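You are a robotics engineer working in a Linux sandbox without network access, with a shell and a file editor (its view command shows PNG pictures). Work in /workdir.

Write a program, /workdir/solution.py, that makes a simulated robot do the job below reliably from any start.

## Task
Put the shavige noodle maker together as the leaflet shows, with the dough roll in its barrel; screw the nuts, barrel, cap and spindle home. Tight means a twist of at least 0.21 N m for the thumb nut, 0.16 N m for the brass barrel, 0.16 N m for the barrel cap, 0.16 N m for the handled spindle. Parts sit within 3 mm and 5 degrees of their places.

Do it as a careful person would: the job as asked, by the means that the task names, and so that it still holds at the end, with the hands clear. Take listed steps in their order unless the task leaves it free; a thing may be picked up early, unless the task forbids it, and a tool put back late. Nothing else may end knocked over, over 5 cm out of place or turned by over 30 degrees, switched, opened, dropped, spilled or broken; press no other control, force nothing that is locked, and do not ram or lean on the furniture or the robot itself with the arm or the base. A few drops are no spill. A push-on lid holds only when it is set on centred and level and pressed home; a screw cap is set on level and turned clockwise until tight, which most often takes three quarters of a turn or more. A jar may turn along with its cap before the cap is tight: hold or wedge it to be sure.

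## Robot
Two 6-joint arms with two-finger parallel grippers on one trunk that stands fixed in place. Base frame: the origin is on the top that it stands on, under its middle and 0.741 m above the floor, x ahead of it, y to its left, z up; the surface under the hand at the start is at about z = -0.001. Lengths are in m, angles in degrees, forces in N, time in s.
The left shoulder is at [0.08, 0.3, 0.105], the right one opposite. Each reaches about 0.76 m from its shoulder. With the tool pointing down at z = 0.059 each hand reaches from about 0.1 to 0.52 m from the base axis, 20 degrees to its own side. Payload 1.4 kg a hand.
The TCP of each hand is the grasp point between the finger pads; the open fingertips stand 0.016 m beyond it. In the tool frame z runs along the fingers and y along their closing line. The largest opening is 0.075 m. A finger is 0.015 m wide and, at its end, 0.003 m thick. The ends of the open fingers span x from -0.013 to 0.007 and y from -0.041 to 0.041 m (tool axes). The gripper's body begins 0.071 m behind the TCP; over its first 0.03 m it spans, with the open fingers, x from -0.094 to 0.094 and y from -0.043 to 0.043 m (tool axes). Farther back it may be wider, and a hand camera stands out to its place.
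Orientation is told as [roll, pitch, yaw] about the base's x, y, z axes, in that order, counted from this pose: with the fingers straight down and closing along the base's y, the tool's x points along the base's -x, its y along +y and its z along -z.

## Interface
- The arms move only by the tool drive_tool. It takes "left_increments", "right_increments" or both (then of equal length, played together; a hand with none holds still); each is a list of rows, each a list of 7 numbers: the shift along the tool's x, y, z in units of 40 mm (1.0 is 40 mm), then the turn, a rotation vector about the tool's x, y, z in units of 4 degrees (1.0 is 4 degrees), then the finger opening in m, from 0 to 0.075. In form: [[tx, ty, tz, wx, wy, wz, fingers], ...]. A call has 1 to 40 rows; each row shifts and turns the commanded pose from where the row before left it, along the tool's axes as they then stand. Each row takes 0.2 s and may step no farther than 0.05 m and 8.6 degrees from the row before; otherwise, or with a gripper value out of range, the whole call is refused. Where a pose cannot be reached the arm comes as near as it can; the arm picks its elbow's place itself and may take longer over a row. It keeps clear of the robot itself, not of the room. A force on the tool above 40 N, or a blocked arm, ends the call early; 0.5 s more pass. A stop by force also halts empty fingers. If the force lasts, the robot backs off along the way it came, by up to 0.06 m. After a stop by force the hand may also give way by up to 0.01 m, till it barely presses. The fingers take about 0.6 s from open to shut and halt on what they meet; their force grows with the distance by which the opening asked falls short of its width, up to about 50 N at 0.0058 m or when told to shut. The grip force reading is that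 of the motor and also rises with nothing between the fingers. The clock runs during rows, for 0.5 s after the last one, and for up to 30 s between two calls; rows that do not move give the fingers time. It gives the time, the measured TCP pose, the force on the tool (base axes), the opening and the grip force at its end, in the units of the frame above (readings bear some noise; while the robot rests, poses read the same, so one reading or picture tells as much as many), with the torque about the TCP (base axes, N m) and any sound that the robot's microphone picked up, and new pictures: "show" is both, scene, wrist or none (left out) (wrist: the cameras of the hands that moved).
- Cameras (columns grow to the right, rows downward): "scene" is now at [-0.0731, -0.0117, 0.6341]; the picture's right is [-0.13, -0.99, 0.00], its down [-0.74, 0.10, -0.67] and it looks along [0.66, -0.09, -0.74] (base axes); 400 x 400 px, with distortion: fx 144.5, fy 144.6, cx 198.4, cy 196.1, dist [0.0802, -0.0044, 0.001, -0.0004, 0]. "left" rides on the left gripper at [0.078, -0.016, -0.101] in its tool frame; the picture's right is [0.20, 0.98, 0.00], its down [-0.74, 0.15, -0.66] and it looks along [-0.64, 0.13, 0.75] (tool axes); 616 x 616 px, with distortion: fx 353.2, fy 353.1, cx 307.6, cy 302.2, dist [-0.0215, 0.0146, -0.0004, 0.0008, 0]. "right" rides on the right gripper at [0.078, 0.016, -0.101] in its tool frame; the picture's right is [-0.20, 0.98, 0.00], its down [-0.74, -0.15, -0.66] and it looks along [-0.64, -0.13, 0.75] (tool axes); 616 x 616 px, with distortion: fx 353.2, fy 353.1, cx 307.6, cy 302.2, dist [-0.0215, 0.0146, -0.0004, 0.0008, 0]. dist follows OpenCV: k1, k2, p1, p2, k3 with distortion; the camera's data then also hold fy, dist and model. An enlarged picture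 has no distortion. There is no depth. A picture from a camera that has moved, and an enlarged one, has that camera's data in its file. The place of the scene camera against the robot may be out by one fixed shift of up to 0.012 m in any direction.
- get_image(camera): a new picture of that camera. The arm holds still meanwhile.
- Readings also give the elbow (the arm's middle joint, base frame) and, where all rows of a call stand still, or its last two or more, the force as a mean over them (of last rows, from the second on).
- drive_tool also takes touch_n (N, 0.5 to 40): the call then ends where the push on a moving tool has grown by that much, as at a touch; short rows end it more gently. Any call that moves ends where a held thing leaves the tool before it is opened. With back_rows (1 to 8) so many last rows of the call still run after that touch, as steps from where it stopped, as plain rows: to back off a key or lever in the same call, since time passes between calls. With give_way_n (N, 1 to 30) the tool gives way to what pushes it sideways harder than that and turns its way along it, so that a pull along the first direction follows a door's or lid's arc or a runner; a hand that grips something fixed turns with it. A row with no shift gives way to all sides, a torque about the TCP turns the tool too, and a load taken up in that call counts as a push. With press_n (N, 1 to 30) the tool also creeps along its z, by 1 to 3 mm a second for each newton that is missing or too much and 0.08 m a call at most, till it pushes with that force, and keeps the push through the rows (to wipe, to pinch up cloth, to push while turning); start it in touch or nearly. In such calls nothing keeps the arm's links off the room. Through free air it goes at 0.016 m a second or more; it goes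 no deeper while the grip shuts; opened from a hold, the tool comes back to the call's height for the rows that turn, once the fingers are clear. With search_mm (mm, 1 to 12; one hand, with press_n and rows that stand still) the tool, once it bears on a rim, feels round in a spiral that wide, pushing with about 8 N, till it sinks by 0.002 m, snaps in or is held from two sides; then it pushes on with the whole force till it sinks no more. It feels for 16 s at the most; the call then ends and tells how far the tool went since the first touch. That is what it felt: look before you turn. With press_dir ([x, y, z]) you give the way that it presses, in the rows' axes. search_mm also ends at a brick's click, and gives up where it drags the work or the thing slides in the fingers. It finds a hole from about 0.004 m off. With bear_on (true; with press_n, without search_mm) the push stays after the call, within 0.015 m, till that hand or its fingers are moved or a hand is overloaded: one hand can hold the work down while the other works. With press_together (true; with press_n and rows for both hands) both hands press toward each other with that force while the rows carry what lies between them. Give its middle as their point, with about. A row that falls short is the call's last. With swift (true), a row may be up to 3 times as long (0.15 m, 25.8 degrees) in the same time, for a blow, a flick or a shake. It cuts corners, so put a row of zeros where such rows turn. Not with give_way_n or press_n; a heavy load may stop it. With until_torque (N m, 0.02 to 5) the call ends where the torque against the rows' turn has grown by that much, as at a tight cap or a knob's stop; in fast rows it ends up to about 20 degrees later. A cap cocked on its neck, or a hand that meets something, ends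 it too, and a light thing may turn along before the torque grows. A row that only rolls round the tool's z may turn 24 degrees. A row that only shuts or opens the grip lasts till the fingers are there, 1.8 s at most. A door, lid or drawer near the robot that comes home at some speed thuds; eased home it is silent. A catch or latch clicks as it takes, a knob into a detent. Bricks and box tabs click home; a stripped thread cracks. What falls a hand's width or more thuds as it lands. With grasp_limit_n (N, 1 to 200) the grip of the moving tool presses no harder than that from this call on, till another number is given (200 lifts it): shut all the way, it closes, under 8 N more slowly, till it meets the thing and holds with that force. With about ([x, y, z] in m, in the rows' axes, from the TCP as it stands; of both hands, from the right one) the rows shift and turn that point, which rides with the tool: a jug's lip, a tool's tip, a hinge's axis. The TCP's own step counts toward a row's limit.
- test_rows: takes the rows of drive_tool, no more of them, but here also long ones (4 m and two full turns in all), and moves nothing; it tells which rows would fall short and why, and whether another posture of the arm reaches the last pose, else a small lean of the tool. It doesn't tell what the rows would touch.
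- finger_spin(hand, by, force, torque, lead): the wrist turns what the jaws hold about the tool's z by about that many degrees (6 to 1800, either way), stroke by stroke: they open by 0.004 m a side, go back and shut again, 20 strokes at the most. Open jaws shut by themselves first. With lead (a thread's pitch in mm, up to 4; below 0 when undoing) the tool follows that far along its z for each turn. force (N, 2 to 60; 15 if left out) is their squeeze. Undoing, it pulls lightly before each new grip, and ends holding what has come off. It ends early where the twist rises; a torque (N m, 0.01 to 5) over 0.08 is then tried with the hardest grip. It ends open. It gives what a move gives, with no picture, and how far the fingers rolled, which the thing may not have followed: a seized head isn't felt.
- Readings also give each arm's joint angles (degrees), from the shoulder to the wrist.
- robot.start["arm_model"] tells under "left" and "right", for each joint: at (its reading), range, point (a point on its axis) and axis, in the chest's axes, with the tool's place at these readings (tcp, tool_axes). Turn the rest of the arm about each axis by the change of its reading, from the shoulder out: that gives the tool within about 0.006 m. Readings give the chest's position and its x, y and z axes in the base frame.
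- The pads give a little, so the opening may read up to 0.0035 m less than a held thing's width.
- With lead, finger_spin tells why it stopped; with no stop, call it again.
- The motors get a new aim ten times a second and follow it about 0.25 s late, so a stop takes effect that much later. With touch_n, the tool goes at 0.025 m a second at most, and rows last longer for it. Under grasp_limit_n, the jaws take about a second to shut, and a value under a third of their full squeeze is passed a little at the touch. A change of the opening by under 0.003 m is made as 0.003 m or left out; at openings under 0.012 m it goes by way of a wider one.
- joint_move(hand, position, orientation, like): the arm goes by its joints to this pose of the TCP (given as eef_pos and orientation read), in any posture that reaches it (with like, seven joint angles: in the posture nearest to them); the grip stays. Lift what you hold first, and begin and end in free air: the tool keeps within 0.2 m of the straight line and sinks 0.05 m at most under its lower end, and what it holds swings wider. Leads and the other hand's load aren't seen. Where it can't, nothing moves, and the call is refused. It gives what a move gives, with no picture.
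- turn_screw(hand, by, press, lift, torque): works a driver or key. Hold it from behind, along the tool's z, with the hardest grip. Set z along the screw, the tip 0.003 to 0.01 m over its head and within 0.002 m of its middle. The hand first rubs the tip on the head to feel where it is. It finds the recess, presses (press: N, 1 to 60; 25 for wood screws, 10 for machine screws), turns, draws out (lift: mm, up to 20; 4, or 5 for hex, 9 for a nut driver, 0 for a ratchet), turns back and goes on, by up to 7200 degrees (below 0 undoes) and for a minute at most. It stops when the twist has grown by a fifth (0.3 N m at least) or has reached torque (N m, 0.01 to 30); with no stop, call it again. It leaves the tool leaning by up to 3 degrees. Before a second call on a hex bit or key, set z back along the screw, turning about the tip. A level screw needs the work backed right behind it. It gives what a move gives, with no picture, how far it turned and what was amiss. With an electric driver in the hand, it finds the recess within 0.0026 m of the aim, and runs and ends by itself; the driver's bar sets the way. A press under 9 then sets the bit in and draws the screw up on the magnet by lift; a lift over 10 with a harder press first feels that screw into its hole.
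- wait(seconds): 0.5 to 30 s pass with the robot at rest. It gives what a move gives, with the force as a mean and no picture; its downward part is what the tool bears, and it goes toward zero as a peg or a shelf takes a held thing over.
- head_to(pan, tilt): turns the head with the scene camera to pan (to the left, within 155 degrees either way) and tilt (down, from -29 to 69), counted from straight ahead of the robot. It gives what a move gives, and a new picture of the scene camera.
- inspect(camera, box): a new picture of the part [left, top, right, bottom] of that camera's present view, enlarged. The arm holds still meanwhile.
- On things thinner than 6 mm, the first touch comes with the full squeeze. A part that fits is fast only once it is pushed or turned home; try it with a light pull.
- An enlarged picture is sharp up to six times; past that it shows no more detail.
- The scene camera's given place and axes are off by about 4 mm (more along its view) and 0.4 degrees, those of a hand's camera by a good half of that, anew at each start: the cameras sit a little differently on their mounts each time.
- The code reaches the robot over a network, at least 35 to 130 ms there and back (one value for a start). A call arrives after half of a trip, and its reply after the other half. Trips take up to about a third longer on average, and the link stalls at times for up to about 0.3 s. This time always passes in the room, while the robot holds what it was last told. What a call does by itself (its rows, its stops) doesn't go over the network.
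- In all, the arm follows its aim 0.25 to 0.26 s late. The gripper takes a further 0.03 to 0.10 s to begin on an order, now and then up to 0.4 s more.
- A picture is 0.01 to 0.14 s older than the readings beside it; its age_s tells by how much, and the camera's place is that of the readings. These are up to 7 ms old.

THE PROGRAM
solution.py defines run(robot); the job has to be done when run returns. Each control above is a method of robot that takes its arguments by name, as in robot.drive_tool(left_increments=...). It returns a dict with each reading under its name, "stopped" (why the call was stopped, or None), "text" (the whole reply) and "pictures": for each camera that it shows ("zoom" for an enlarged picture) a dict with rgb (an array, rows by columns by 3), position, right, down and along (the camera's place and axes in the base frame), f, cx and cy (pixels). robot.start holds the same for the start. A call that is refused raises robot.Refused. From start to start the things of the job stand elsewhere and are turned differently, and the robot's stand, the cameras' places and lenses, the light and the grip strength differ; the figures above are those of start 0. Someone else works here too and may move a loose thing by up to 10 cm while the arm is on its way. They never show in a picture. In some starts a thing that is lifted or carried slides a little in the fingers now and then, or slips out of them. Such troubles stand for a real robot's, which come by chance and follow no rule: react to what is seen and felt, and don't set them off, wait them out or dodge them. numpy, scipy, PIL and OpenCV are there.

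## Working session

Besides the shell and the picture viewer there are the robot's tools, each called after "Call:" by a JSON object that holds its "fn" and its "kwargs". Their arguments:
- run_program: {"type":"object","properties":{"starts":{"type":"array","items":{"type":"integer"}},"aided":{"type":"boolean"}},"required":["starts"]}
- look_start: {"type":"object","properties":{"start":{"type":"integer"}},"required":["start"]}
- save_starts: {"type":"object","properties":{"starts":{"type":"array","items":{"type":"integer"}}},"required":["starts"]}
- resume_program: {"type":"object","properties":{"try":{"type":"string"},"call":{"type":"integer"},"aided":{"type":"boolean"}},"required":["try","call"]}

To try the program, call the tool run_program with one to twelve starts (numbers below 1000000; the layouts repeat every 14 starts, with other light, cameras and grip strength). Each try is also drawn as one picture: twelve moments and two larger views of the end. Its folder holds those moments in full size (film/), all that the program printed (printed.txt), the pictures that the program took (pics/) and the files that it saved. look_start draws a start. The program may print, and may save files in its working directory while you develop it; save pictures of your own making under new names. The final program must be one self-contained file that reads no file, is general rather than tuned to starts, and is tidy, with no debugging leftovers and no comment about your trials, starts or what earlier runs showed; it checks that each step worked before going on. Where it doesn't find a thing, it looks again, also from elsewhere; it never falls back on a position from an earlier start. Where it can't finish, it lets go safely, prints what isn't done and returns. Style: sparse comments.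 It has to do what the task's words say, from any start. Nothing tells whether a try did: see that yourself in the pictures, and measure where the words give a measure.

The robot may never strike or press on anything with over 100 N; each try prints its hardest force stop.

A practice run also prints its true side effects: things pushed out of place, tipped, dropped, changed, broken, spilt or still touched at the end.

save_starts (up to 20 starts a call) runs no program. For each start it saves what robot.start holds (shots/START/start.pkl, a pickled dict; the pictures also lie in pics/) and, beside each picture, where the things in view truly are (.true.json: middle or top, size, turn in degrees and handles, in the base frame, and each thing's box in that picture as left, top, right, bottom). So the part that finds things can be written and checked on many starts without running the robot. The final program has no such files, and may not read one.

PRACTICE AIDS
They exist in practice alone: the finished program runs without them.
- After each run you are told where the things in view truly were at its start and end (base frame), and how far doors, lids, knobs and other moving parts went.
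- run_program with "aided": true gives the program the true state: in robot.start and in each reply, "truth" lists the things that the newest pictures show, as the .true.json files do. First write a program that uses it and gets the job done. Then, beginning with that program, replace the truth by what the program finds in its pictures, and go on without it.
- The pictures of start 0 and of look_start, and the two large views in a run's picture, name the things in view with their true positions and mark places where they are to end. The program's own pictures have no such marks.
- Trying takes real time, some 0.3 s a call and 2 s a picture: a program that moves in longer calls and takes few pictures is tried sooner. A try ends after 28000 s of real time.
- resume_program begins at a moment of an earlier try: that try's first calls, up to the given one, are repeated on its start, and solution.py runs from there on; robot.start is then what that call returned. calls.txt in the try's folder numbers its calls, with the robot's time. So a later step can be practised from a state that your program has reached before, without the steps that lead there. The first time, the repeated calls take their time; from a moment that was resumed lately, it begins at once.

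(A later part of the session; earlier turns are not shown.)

View /workdir/v/a.png

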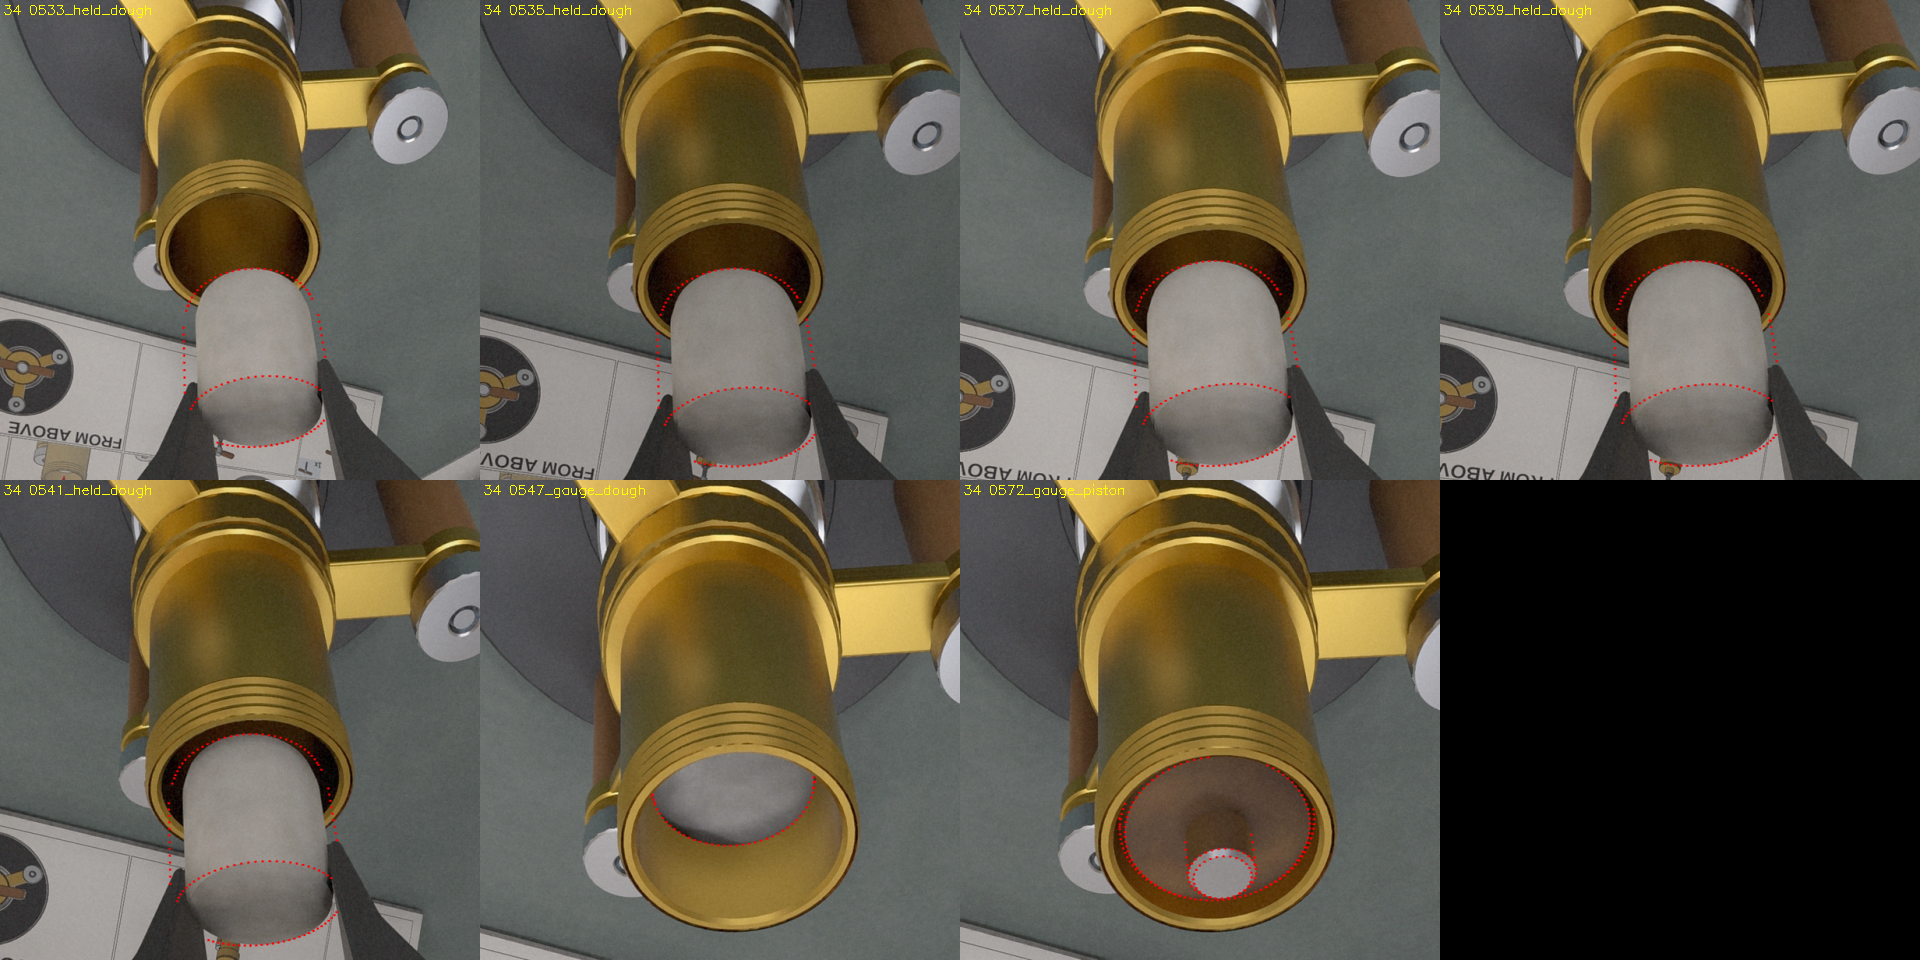

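```bash
cd /workdir; ls; wc -l dev/*.py; cat inject.json
```

```text
bak
built.py
dev
inject.json
pics
runs
shots
solution.py
start0
tools
v
    87 dev/a_geom.py
     8 dev/aid.py
   141 dev/b_solids.py
    41 dev/c_shapes.py
   195 dev/d_vision.py
    24 dev/dbg.py
    73 dev/devtools.py
    76 dev/e_chain.py
    99 dev/exp1.py
    73 dev/f_body.py
    22 dev/fake.py
   168 dev/g_arm.py
   190 dev/h_bench.py
   118 dev/i_sight.py
   159 dev/j_find.py
   173 dev/k_survey.py
    35 dev/kin0.py
   135 dev/l_plan.py
   243 dev/m_hands.py
   193 dev/n_screw.py
   192 dev/o_job.py
    19 dev/offl.py
   108 dev/old_hands.py
    38 dev/refine.py
    18 dev/simple.py
  2628 total
{"25":{"drop":[1,5,8]},"26":{"witness":1},"27":{"drop":[6,11,12]}}
```

```bash
cd /workdir; cat dev/m_hands.py
```

```text
from l_plan import *

SQUEEZE = {"cup": 15, "leg": 25, "collar": 40, "nut": 25, "sieve": 20, "barrel": 40, "dough": 3.5, "piston": 20,
           "cap": 40, "spindle": 40}
WITNESSED = ("spindle",)


def tilt(pose):
    return norm(swing(pose[:3, 2], Z))


def grips(arm, part, width):
    return width - (9 if part.kind == "dough" else 5) * MM < arm.width < width + 3 * MM


class Hands(Planner):
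    """Picking parts up, setting them down and fitting them, guided by the hands' cameras."""

    def check(self, arm, part, shift):
        """Measure a part anew; tells whether it is still there."""
        view = self.look(arm, around([part], (3 * shift + 4) * MM))
        turn = 4 * (part.kind in PERIODS or abs(part.pose[2, 2]) < 0.9)
        guesses = [turned(part.pose, part.centre, Z * yaw * DEG) for yaw in {0, -1.5 * turn, 1.5 * turn}]
        fit = self.match(part, view, spread((shift, shift, 2), (2, 2, turn)), guesses, thorough=True)
        self.debug("check", view, [part], fit)
        part.sure = fit.score > LEAST.get(part.kind, 0.5)
        if part.sure:
            change, axis = gap(part.pose, fit.pose), part.pose[:3, 2] * (part.kind not in PERIODS)
            part.pose = nudged(part.pose, change - np.r_[0, 0, 0, axis] * (change[3:] @ axis))
        return part.sure

    def pick(self, arm, part, number):
        hold, width = self.holds[part.kind].tools[number], self.holds[part.kind].widths[number]
        self.make_way(arm)
        arm.opening = self.holds[part.kind].openings[number]
        self.shunned.append(part.pose @ hold)
        self.travel(arm, self.escape(arm, part.pose @ hold)[-1])
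        if not self.check(arm, part, 6):
            raise Trouble("the %s is not where it was" % part.kind)
        if self.clearance(arm, arm.chain.inverse(part.pose @ hold)[None], self.hand(arm), [part]) < -MM:
            raise Trouble("no room to take the %s that way" % part.kind)
        self.close_in(arm, part.pose @ hold)
        self.check(arm, part, 2)
        for _ in range(4):
            miss = gap(arm.tool, part.pose @ hold)
            self.log("miss", miss / TWIST)
            if norm(miss[:3] / (1.5, 1.5, 1)) < MM:
                break
            arm.nudge(arm.tool, miss, (0.9, 0.9, 0.6, 1.5, 1.5, 1.5) * TWIST)
        miss, part.sure = gap(arm.tool, part.pose @ hold)[:3] @ arm.tool[:3, :3], False
        if norm(miss) > 5 * MM:
            raise Trouble("the fingers do not get around the %s" % part.kind)
        arm.shut(SQUEEZE[part.kind])
        self.log("shut", arm.width / MM)
        if not grips(arm, part, width):
            raise Trouble("the fingers did not close on the %s" % part.kind)
        arm.load, part.hold, part.width, part.source, part.witness = part, number, width, part.pose, None
        part.anchor = part.grip = shifted(inv(hold), miss * (1, 0, 1))
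        if part.kind == "dough":
            part.solids = [Group(part.solids, frame(R=np.eye(3) - 0.105 * np.outer(hold[:3, 1], hold[:3, 1])))]
        self.withdraw(arm)

    def release(self, arm):
        width = arm.load.width
        arm.unload()
        arm.open(width + GAP)
        self.withdraw(arm)

    def track_load(self, arm, view, search):
        """Measure how the held part sits: the pads keep it centred, but it may shift and swivel between them."""
        part, pad, closing = arm.load, apply(arm.tool, PAD), arm.tool[:3, 1]
        part.pose, anchor = arm.tool @ part.grip, arm.tool @ part.anchor
        axis = arm.tool[:3, 2] if part.kind == "spindle" else anchor[:3, 2]
        effect = np.kron(np.eye(2), np.array([np.cross(closing, axis), closing, axis]).T)
        effect[:3, 3:] = np.cross(effect[:3, :3].T, anchor[:3, 3] - pad).T
        swivels = 4 if part.kind == "spindle" else 0.8, 4, 3 * (part.kind in PERIODS)
        # The size of the squashed dough does not tell its distance.
        prior = effect @ spread((2.5 * (part.kind != "dough"), 0.5, 2.5), swivels) @ effect.T
        fit = self.match(part, view, prior, [part.pose] * search, anchor)
        if fit.score < 0.55:
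            guesses = [turned(anchor, pad, closing * swivel * DEG) @ frame(R=rot(Z * spin * DEG))
                       for swivel in range(-18, 19, 6) for spin in (range(-12, 13, 4) if part.kind in PERIODS else [0])]
            fit = max(fit, self.match(part, view, 1.5 * prior, guesses), key=lambda f: f.score)
        self.debug("held", view, [part], fit)
        if fit.score < 0.3 or not grips(arm, part, part.width):
            raise Trouble("the %s does not show in the hand" % part.kind)
        part.pose = fit.pose
        if part.kind == "spindle":
            part.pose = trace_thread(fit.pose, view, unit(np.cross(fit.pose[:3, 2], part.centre - view.pose[:3, 3])))
        part.grip = inv(arm.tool) @ part.pose

    def level(self):
        return frame(np.r_[self.base.pose[:2, 3], self.table], rot(Z * heading(self.base.pose[:3, 0])))

    def track_work(self, guide, view, shift):
        """Measure where the work stands, by one of its parts."""
        anchor = self.level() @ inv(self.base.pose) @ guide.pose
        fit = self.match(guide, view, spread((shift, shift, 1.3), (0.3, 0.3, 0.5)), [anchor] * (shift > 1), anchor)
        self.debug("target", view, [guide], fit)
        if fit.seen < 0.04:
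            return
        self.base.sure = fit.score > 0.35
        if not self.base.sure:
            raise Trouble("the %s is not where it was" % guide.kind)
        self.shift(self.built, fit.pose @ inv(guide.pose) @ self.base.pose)

    def call_witness(self, arm):
        """Bring the other hand's camera to where it sees the held part from the side."""
        other, points = self.other(arm), apply(arm.tool @ arm.load.grip, arm.load.skin[::4])
        middle = points.mean(0)
        choices = self.viewpoints(other, middle, 0.25, 0.55, 0.15, 2000, (-10, 110))
        if other.ready and len(choices):
            eyes = (other.chain.forward(choices) @ other.mount)[:, :3, 3]
            across = abs(np.cross(unit(eyes - middle), self.camera(arm)[:3, 3] - middle)[:, 2])
            shown = [1 - hidden(gripper(arm.tool, arm.width), eye, points).mean() for eye in eyes]
            self.travel(other, choices[(across * shown).argmax()])
            arm.regain_aim()
            arm.load.witness, other.adrift = other, True

    def cross_check(self, arm, guide):
        """Let the witness measure what the holding hand sees poorly: how far from it the held part is, and leans."""
        part = arm.load
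        view = self.look(part.witness, around([part, guide], 0.012)).behind(gripper(arm.tool, arm.width))
        fit = self.match(guide, view, spread(3, 0.3), [guide.pose])
        self.debug("side", view, [guide], fit)
        if fit.score > 0.45 and fit.seen > 0.1:
            view.pose = guide.pose @ inv(fit.pose) @ view.pose
            axes = np.kron(np.eye(2), rot(Z * heading(part.centre - self.camera(arm)[:3, 3])))
            guesses = [turned(part.pose, part.centre, axes[:3, 1] * lean * DEG) for lean in range(-6, 7, 3)]
            prior = axes @ spread((3, 0, 1.5), (0, 3, 3 * (part.kind == "spindle"))) @ axes.T
            fit = self.match(part, view, prior, guesses)
            self.debug("cross", view, [part], fit)
            if fit.score > 0.45 and fit.seen > 0.3:
                part.pose = fit.pose
            if part.kind == "spindle":
                part.pose = trace_thread(part.pose, view, axes[:3, 0])
            part.grip = inv(arm.tool) @ part.pose
            self.log("grip", gap(part.anchor, part.grip) / TWIST)

    def compare(self, arm, guide, shift):
        """Measure the held part and the one it is to meet in one picture."""
        arm.load.pose = arm.tool @ arm.load.grip
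        view = self.look(arm, around([arm.load, guide], (3 * shift + 3) * MM))
        self.track_load(arm, view, shift > 1)
        self.track_work(guide, view, shift)
        if arm.load.witness:
            self.cross_check(arm, guide)

    def miss(self, arm, goal):
        part = arm.load
        part.pose = arm.tool @ part.grip
        miss = gap(part.pose, goal)
        if part.kind != "collar":
            miss[3:] = swing(part.pose[:3, 2], goal[:3, 2])
        return miss

    def bring(self, arm, goal, pace, free):
        twist = self.miss(arm, goal)
        arm.straight(nudged(arm.load.pose, twist) @ inv(arm.load.grip), pace, free)

    def align(self, arm, guide, place):
        """Bring the held part to a place given in the frame of the guide."""
        tolerance = (0.45, 0.45, 1.5, 1.2, 1.2, 0.45 if arm.load.kind == "collar" else 20) * TWIST
        for attempt in range(14):
            self.compare(arm, guide, 1)
            miss = self.miss(arm, guide.pose @ place)
            self.log("align", miss / TWIST)
            if norm(miss / tolerance) < 1.6 + 0.1 * attempt:
                return
            arm.nudge(arm.load.pose, miss, tolerance)
        raise Trouble("the %s will not line up" % arm.load.kind)

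    def enter(self, arm, guide, place, depth):
        """Dip the held part below a place at the mouth; tells whether it went in."""
        for attempt in range(3):
            miss = self.miss(arm, guide.pose @ place) * (1, 1, 1, 0, 0, 0)
            miss[2] -= depth
            arm.nudge(arm.load.pose, miss, (0.4, 0.4, 1, 2.5, 2.5, 2) * TWIST, False)
            self.compare(arm, guide, 1)
            miss = self.miss(arm, guide.pose @ place)
            self.log("enter", miss / TWIST, arm.force)
            if miss[2] > 0.5 * depth and norm(miss[:2]) < 3 * MM:
                return True
        return False

    def insert(self, arm, guide, seat, mouth, let_go):
        """Lower the held part through the mouth and let go of it, at these heights over its seat."""
        part, seat = arm.load, inv(guide.pose) @ seat

        def over(height):
            return guide.pose @ shifted(seat, Z * height)

        self.shunned.append(over(let_go + 3 * MM) @ inv(part.grip))
        self.travel(arm, self.escape(arm, over(mouth + 0.01) @ inv(part.grip), 1)[-1])
        if part.kind in WITNESSED:
            self.call_witness(arm)
        self.compare(arm, guide, 3)
        self.close_in(arm, over(mouth + 0.007) @ inv(part.grip), 1)
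        for attempt in range(4):
            self.align(arm, guide, shifted(seat, Z * (mouth + 0.003)))
            if self.enter(arm, guide, shifted(seat, Z * mouth), min(mouth - let_go + MM, 0.005)):
                self.bring(arm, over(let_go - (4 if part.kind == "piston" else 1) * MM), 0.3, False)
                miss = self.miss(arm, over(let_go))
                self.log("lowered", miss / TWIST, arm.force)
                if max(norm(miss[:2]), -miss[2]) < 5 * MM:
                    break
            self.bring(arm, over(mouth + 0.007), 0.3, False)
            if attempt and not part.witness:
                self.call_witness(arm)
            self.compare(arm, guide, 2)
        else:
            raise Trouble("the %s does not go in" % part.kind)
        for _ in range(3 * (part.kind == "dough")):
            miss = self.miss(arm, over(let_go))
            if norm(miss[:2]) > MM:
                arm.nudge(part.pose, miss, (0.5, 0.5, 2, 1.2, 1.2, 20) * TWIST)
        if part.kind == "spindle":
            twists = frame(R=rot(np.outer(np.arange(1, 7) * -5 * DEG, Z)))
            tools = nudged(part.pose, self.miss(arm, over(let_go - 2 * MM))) @ twists @ inv(part.grip)
            arm.follow(arm.chain.inverse(tools), 0.5, False)
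        self.release(arm)
        self.make_way(arm)

    def set_down(self, arm, pose):
        """Put the held part on the table, making up for its swivel in the fingers as far as there is room."""
        part = arm.load
        self.make_way(arm)
        self.shunned.append(pose @ inv(part.anchor))
        self.travel(arm, self.escape(arm, pose @ inv(part.anchor), 4)[-1])
        part.pose = arm.tool @ part.grip
        self.track_load(arm, self.look(arm, around([part], 0.012)), True)
        poses = line(pose @ inv(part.anchor) @ part.grip, pose, 6)[::-1]
        poses[:, 2, 3] = self.table - (poses[:, 2, :3] @ part.skin.T).min(1)
        q = arm.chain.inverse(poses @ inv(part.grip))
        best = poses[np.minimum(self.clearance(arm, q, arm.hull.hand(arm.width), [part]), MM).argmax()]
        self.close_in(arm, best @ inv(part.grip), 3)
        miss = gap(arm.tool @ part.grip, shifted(best, -1.5 * MM * Z))
        self.log("set down", miss / TWIST)
        if miss[2] < -MM:
            arm.nudge(arm.tool @ part.grip, miss * (0, 0, 1, 0, 0, 0), TWIST, False)
        self.release(arm)
        part.pose = pose
        self.check(arm, part, 6)
```

```bash
cd /workdir; cat dev/n_screw.py dev/o_job.py
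```

```text
from m_hands import *

# Squeeze for running a thread down (N) and the twist that it is tightened with (N m).
THREADS = {"nut": (25, 0.46), "barrel": (20, 0.6), "cap": (15, 0.6), "spindle": (50, 0.6)}
TURN = 2 * np.pi


class Arc:
    """A hand that turns about an upright axis, between two headings."""

    def __init__(self, arm, band, lean, low, high):
        self.arm, self.band, self.lean, self.low, self.high = arm, band, lean, low, high
        self.pivot, self.opening = None, min(band[2] * MM + GAP + 2 * MM, OPEN)

    @property
    def yaw(self):
        middle = (self.low + self.high) / 2
        return middle + wrap(heading(np.cross(self.arm.tool[:3, 1], Z)) - middle)

    def tool(self, yaw):
        return shifted(grasp(self.band, yaw, self.lean), self.pivot)

    def sweep(self, end, pace, pitch=0.0, **options):
        start = self.yaw
        yaws = np.linspace(start, end, int(abs(end - start) / (5 * DEG)) + 2)[1:]
        tools = shifted(self.tool(yaws), np.outer((yaws - start) / TURN * pitch, Z))
        stopped = self.arm.follow(self.arm.chain.inverse(tools), pace, not pitch, **options)
        self.pivot = self.pivot + (self.yaw - start) / TURN * pitch * Z
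        return stopped

    def strain(self, goal):
        """Wind the hand on by small steps against a thread that is home; gives the largest twist."""
        arm, start, most = self.arm, self.yaw, 0.0
        for yaw in np.arange(start - 4 * DEG, max(start - 34 * DEG, self.low - DEG), -4 * DEG):
            arm.follow([arm.chain.inverse(self.tool(yaw))], free=False)
            most = max(most, (arm.torque + np.cross(arm.tool[:3, 3] - self.pivot, arm.force))[2])
            if most > goal:
                break
        return most


class Screwing(Hands):
    """Running the threads down and tightening them."""

    def gauge(self, arm, part, guide, spin):
        """Measure a part on the work; tells whether it shows there."""
        place = inv(self.base.pose) @ part.pose
        view = self.look(arm, around([part, guide], 0.012))
        self.track_work(guide, view, 2.5)
        part.pose, spin = self.base.pose @ place, spin * (part.kind == "spindle")
        guesses = part.pose @ frame(R=rot(np.outer(np.arange(-spin, spin + 1, 6) * DEG, Z)))
        fit = self.match(part, view, spread((1.2, 1.2, 4), (2, 2, 4 * (part.kind in PERIODS))), guesses)
        if fit.score < 0.45:
            cocked = self.match(part, view, spread((3, 3, 6), (8, 8, 4 * (part.kind in PERIODS))),
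                                np.vstack([guesses, shifted(guesses, 0.012 * Z)]), thorough=True)
            fit = cocked if cocked.score > max(fit.score + 0.1, 0.5) else fit
        self.debug("gauge", view, [part], fit)
        part.sure = fit.score > 0.35
        if part.sure:
            part.pose = fit.pose
        return part.sure

    def arcs(self, part, seat):
        """For each arm and lean, the longest run of headings over which the hand can turn about the part."""
        band, arcs = BANDS[part.kind][0], []
        for arm in self.arms:
            yaws = heading(seat[:3, 3] - arm.chain.points[0]) + np.arange(-130, 131, 5) * DEG
            for lean in np.arange(0, 51, 5) * DEG:
                arc, able = Arc(arm, band, lean, 0, 0), np.ones(len(yaws), bool)
                for arc.pivot in (seat[:3, 3], part.pose[:3, 3]):
                    q = arm.chain.inverse(arc.tool(yaws))
                    able &= arm.chain.margin(q - arm.offsets) > 4 * DEG
                    able[able] = self.clearance(arm, q[able], arm.hull.hand(arc.opening), [part], True) > 1.5 * MM
                runs, count = ndimage.label(able)
                if count:
                    arc.low, arc.high = yaws[runs == np.bincount(runs[able]).argmax()][[0, -1]]
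                if arc.high - arc.low > 70 * DEG:
                    arcs.append(arc)
        if not arcs:
            raise Trouble("no hand can turn the %s" % part.kind)
        return arcs

    def embrace(self, arc, yaw, part, guide, seat):
        """Set the open fingers around a part on the work."""
        arm, place = arc.arm, apply(inv(self.base.pose), np.r_[seat[:2, 3], part.pose[2, 3]])
        self.make_way(arm)
        arm.opening = arc.opening
        self.travel(arm, self.escape(arm, arc.tool(yaw), 3)[-1])
        self.track_work(guide, self.look(arm, around([part, guide], 0.012)), 2.5)
        arc.pivot = apply(self.base.pose, place)
        self.close_in(arm, arc.tool(yaw), 3)

    def tighten(self, arc, kind, pitch):
        """One slow stroke with the hardest grip; tells whether the thread took the full twist."""
        arc.arm.shut(50)
        while arc.yaw > arc.low + 15 * DEG and arc.sweep(arc.low + 10 * DEG, 0.7, pitch, until_torque=0.25):
            twist = arc.strain(THREADS[kind][1])
            self.log("strain", kind, twist, arc.yaw / DEG)
            if twist > 0.8 * THREADS[kind][1]:
                return True
        return False

    def wind(self, part, guide, seat, pitch, height):
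        """Screw a round part home, stroke by stroke."""
        arc = max(self.arcs(part, seat), key=lambda a: a.high - a.low - a.lean)
        arm, left, tight = arc.arm, height / pitch * TURN, False
        self.log("wind", part.kind, arm.side, arc.lean / DEG, arc.low / DEG, arc.high / DEG)
        self.embrace(arc, (arc.low + arc.high) / 2, part, guide, seat)
        while not tight and left > -TURN:
            arc.sweep(arc.high, 3, swift=True)
            if left > 70 * DEG:
                arm.shut(THREADS[part.kind][0])
                if arc.sweep(max(arc.low, arc.high - left + 45 * DEG), 2.5, pitch, swift=True, until_torque=0.2):
                    tight = self.tighten(arc, part.kind, pitch)
            else:
                tight = self.tighten(arc, part.kind, pitch)
            left -= max(arc.high - arc.yaw, 20 * DEG)
            self.log("stroke", left / DEG, arm.width / MM, (apply(arm.tool, PAD) - arc.pivot) / MM, arm.force, arm.torque)
            if not -5 < arm.width / MM - arc.band[2] < 3:
                raise Trouble("the fingers lost the %s" % part.kind)
            arm.open(arc.opening)
            part.pose[2, 3] = arc.pivot[2]
        self.withdraw(arm)
        return arm, tight

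    def crank(self, arm, part, pitch, turn):
        """Push the spindle's handle round with the shut fingers, till it stiffens or has turned that far."""
        pivot, handle = part.pose[:3, 3].copy(), heading(part.pose[:3, 0])
        outward = heading(pivot - arm.chain.points[0])
        first = outward + wrap(handle + 90 * DEG - outward, np.pi) + np.pi

        def tools(angles, lean):
            axes, sunk = grip_axes(outward, lean), np.maximum(first - angles - 70 * DEG, 0) / TURN * pitch
            return frame(pivot + np.c_[0.04 * np.cos(angles), 0.04 * np.sin(angles), 0.062 - sunk] - axes @ PAD, axes)

        marks = first - turn - 70 * DEG + np.r_[1980:150:-30, 150:-1:-12.5] * DEG
        marks = np.r_[first, marks[marks < first - 25 * DEG]]
        for lean in np.arange(30, 61, 5) * DEG:
            if arm.chain.margin(arm.chain.inverse(tools(marks, lean)) - arm.offsets).min() > 4 * DEG:
                break
        arm.opening = 0.0
        self.close_in(arm, tools(marks, lean)[0], 3)
        for start, end in zip(marks, marks[1:]):
            arm.follow(arm.chain.inverse(tools(np.linspace(start, end, 4)[1:], lean)), 0.4, False)
            lag = wrap(heading(apply(arm.tool, PAD) - pivot) - end)
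            done = max(first - end - lag - 70 * DEG, 0)
            part.pose = frame(pivot - Z * done / TURN * pitch, rot(Z * (handle - done)))
            self.log("crank", done / DEG, lag / DEG, arm.force)
            if lag > 15 * DEG:
                break
        arm.follow(arm.chain.inverse(tools(end + lag + np.array([10, 25]) * DEG, lean)), 0.4)
        self.withdraw(arm)

    def wrench(self, part, guide, seat, pitch):
        """Tighten the spindle with the fingers astride its handle."""
        def grip(arc):
            handle = arc.low + 25 * DEG + (heading(part.pose[:3, 0]) - arc.low - 25 * DEG) % np.pi
            return min(handle - 5 * DEG, arc.high), handle - arc.high

        arc = min(self.arcs(part, seat),
                  key=lambda a: a.lean + max(grip(a)[1], 0) + max(70 * DEG + a.low - grip(a)[0], 0))
        yaw, askew = grip(arc)
        self.log("wrench", arc.arm.side, arc.lean / DEG, arc.low / DEG, arc.high / DEG, yaw / DEG, askew / DEG)
        if askew > 62 * DEG:
            return None, False
        arc.opening = OPEN
        self.embrace(arc, yaw, part, guide, seat)
        tight = self.tighten(arc, "spindle", pitch)
        askew = np.arcsin(np.clip((arc.arm.width - 0.019) / 0.03, 0, 0.8))
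        part.pose = frame(arc.pivot, rot(Z * (arc.yaw + askew)))
        self.log("wrenched", tight, arc.yaw / DEG, arc.arm.width / MM)
        arc.arm.open(OPEN)
        self.withdraw(arc.arm)
        return arc.arm, tight

    def screw(self, arm, part, guide, place, pitch):
        tight = False
        for attempt in range(7):
            seat = self.base.pose @ place
            height = part.pose[2, 3] - seat[2, 3]
            self.log("height", height / MM)
            if tight and height < 2.2 * MM:
                return
            if part.kind != "spindle":
                arm, tight = self.wind(part, guide, seat, pitch, height)
            elif height > 3 * MM or attempt % 2 == 0:
                self.crank(arm, part, pitch, max(height / pitch * TURN, 110 * DEG))
            else:
                turner, tight = self.wrench(part, guide, seat, pitch)
                arm = turner or arm
            if not self.gauge(arm, part, guide, 90):
                break
        raise Trouble("the %s does not screw home" % part.kind)
from n_screw import *

# In the leaflet's order: the part, the one it is sighted against, the height of its seat over the base,
# the heights over that seat at which it enters and is let go, and the pitch of its thread (mm).
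STEPS = ([("cup", "base", 12, 4, 0, 0)] + 3 * [("leg", "base", 12, 83, 0, 0)] + [("collar", "base", 72, 23, 0, 0)]
         + 3 * [("nut", "base", 80, 15, 7.5, 1.25)]
         + [("sieve", "collar", 88, 4, 0, 0), ("barrel", "collar", 80, 20, 6, 3), ("dough", "barrel", 100, 55, 33, 0),
            ("piston", "barrel", 136, 19, 0, 0), ("cap", "barrel", 143, 12, 9, 3), ("spindle", "cap", 164, 20, 16, 4)])


class Job(Screwing):
    """The whole assembly, step by step."""

    def __init__(self, robot):
        super().__init__(robot)
        self.done, self.part, self.place = 0, None, None

    def prepare(self):
        """Find the base, calibrate the arms on it and find the parts."""
        for _ in range(2):
            self.things, self.built, self.sightings, self.scene_fix = list(self.plates), [], [], np.eye(4)
            self.plan = self.overview(Plan(self.camera(None)[:3, 3], self.table))
            self.take_stock(self.plan, ["base"])
            self.map_clutter()
            self.seek(["base"], afresh=False)
            self.sight_base(None, self.plan, spread(8, 2))
            for arm in self.arms:
                self.make_way(arm)
                self.calibrate(arm)
            if all(arm.ready for arm in self.arms):
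                break
        self.things = self.plates + self.built
        self.plan.pose, self.plan.table = self.scene_fix @ self.plan.pose, self.table
        self.take_stock(self.plan, LOOKS)
        self.map_clutter()
        self.seek(BANDS, afresh=False)

    def goal(self, kind, seat, mouth, let_go):
        poses = shifted(seat, Z * (let_go + 3 * MM)) @ spins(120 if kind == "collar" else 10)
        station = self.station(kind, poses, mouth + 0.007 - let_go, [self.part])
        if kind == "spindle":
            outward = np.array([heading(seat[:3, 3] - arm.chain.points[0]) for arm in self.arms])
            askew = wrap(heading(poses[:, :3, 0].T) - outward[:, None] - 25 * DEG, np.pi)
            twisted = np.max([np.roll(station.costs, k, 1) for k in range(4)], 0)
            return Station(poses, twisted + (askew[..., None] / (30 * DEG)) ** 4)
        if kind in ("leg", "collar", "nut"):
            # The thin studs can only be sighted from well above.
            leans = np.arccos(-self.holds[kind].tools[:, 2, 2].clip(-1, 1))
            return Station(poses, station.costs + (np.maximum(leans - 25 * DEG, 0) / (6 * DEG)) ** 2)
        return station

    def fetch(self, kind, height, mouth, let_go):
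        """Get a part into a hand that can fit it, and choose its place on the base; gives the arm."""
        self.place = None
        for _ in range(7):
            for thing in [t for t in self.things if not t.sure and t not in self.built]:
                self.lose(thing)
            self.seek([kind])
            parts = [t for t in self.things if t.kind == kind and t not in self.built]
            seats = [self.base.pose @ shifted(T, Z * height) for T in (STUDS if LOOKS[kind][0] > 1 else [np.eye(4)])]
            taken = [t.pose[:3, 3] for t in self.built if t.kind == kind]
            seats = [seat for seat in seats if all(norm(seat[:3, 3] - spot) > 0.02 for spot in taken)]
            starts, goals = [self.rest(p, p.pose) for p in parts], [self.goal(kind, s, mouth, let_go) for s in seats]
            costs = np.minimum([[(start.best + goal.best).min() for goal in goals] for start in starts], 50)
            i, j = min(zip(*linear_sum_assignment(costs)), key=lambda ij: (parts[ij[0]] is not self.part, costs[ij]))
            side, hold, station = self.next_move(parts[i], starts[i], goals[j])
            arm, self.part, parts[i].pose = self.arms[side], parts[i], starts[i].pose(side, hold)
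            self.pick(arm, self.part, hold)
            if station is goals[j]:
                self.place = inv(self.base.pose) @ shifted(station.pose(side, hold), -Z * (let_go + 3 * MM))
                return arm
            self.set_down(arm, station.pose(side, hold))
        raise Trouble("the %s does not come to hand" % kind)

    def off_seat(self):
        return inv(self.base.pose @ self.place) @ self.part.pose

    def confirm(self, arm, guide, rest):
        """Gives the arm that sees the part in its place, at most that high over its seat; looks twice if need be."""
        part, expected = self.part, inv(self.base.pose) @ self.part.pose
        for slant in (50 * DEG, 25 * DEG):
            arm = arm or self.hover(part.centre, slant)
            part.pose = self.base.pose @ expected
            if arm and self.gauge(arm, part, guide, 90):
                off, loose = self.off_seat(), 3 if part in self.built or part.kind == "dough" else 1
                self.log("off seat", part.kind, off[:3, 3] / MM, tilt(off) / DEG)
                if max(norm(off[:2, 3]), off[2, 3] - rest) < 2.5 * MM * loose and tilt(off) < 4 * DEG * loose:
                    return arm
            arm = None
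        return None

    def step(self, kind, guide, *sizes):
        height, mouth, let_go, pitch = np.multiply(sizes, MM)
        guide, rest, arm = next(t for t in self.built if t.kind == guide), let_go * (pitch > 0), None
        self.shift(self.built, self.level())
        if self.place is not None and norm(self.off_seat()[:2, 3]) < 0.02:
            if self.part not in self.built:
                self.part.pose = self.base.pose @ shifted(self.place, Z * rest)
            arm = self.confirm(None, guide, rest)
        del self.built[self.done + 1:]
        if not arm:
            arm = self.fetch(kind, height, mouth, let_go)
            self.insert(arm, guide, self.base.pose @ self.place, mouth, let_go)
            self.part.pose = self.base.pose @ shifted(self.place, Z * rest)
            arm = self.confirm(arm, guide, rest)
            if not arm:
                self.place = None
                raise Trouble("the %s does not sit right" % kind)
            self.part.pose[2, 3] += rest - pitch / 12 * (kind == "spindle") - self.off_seat()[2, 3]
        self.built.append(self.part)
        if pitch:
            self.screw(arm, self.part, guide, self.place, pitch)
        if kind != "spindle":
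            self.part.pose = self.base.pose @ self.place
        self.done, self.part, self.place, self.shunned = self.done + 1, None, None, []

    def put_away(self, arm):
        part, side = arm.load, self.arms.index(arm)
        for tilts in ((0, 90) if part.kind != "spindle" else (90,), (0, 180)):
            station = min(self.stops(part, tilts), key=lambda s: s.best[side, part.hold] + 3 * tilt(s.poses[0]))
            if station.best[side, part.hold] < np.inf:
                return self.set_down(arm, station.pose(side, part.hold))
        return self.set_down(arm, part.source)

    def find_work(self):
        """Look for the base, with all that is on it, from above."""
        plan = self.glance(self.base.pose[:3, 3])
        if plan:
            solids = [Group(t.solids, inv(self.base.pose) @ t.pose) for t in self.built]
            guesses = self.level() @ frame(R=rot(np.outer(np.arange(-56, 57, 8) * DEG, Z)))
            fit = locate(solids, guesses, spread((40, 40, 1), (0.3, 0.3, 4)), [plan], keep=6)
            self.log("work", fit.score, gap(self.base.pose, fit.pose) / TWIST)
            if fit.score > 0.4:
                self.shift(self.built, fit.pose)

    def recover(self):
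        """Empty the hands, back them off and make sure of where the work stands."""
        for arm in self.arms:
            if arm.load and not grips(arm, arm.load, arm.load.width):
                arm.unload()
            if arm.gape and not arm.load:
                arm.open(arm.gape)
            if self.clearance(arm, arm.q[None], self.hand(arm), [arm.load]) < 0.01:
                self.withdraw(arm)
            if arm.load:
                self.put_away(arm)
        if self.built and not self.base.sure:
            self.find_work()

    def persist(self, tries, action, *args):
        for attempt in range(1, tries + 1):
            try:
                if attempt > 1:
                    self.recover()
                return action(*args)
            except (Trouble, ValueError, self.robot.Refused) as trouble:
                self.log("TROUBLE", trouble)
                if attempt == tries:
                    raise

    def raise_hands(self):
        for arm in self.arms:
            over = arm.chain.points[0] * (1, 1, 0) + (0.32, 0, 0.27)
            arm.follow([arm.chain.inverse(frame(over, grip_axes(0, 35 * DEG)))])

    def clear_hands(self):
        for arm in self.arms:
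            if arm.load or arm.gape:
                raise Trouble("the %s hand still holds on" % arm.side)
            self.park(arm)

    def assemble(self):
        self.persist(2, self.raise_hands)
        self.persist(3, self.prepare)
        self.save("0")
        for step in STEPS:
            self.log("STEP", self.done, step[0])
            self.persist(7, self.step, *step)
            self.save(str(self.done))


def run(robot):
    job = Job(robot)
    for stage in (job.assemble, lambda: job.persist(4, job.clear_hands)):
        try:
            stage()
        except (Trouble, ValueError, robot.Refused) as trouble:
            print("Stopped: %s." % trouble)
    if job.done < len(STEPS):
        print("Not done: %s." % ", ".join(step[0] for step in STEPS[job.done:]))
    else:
        print("The noodle maker is put together.")
```

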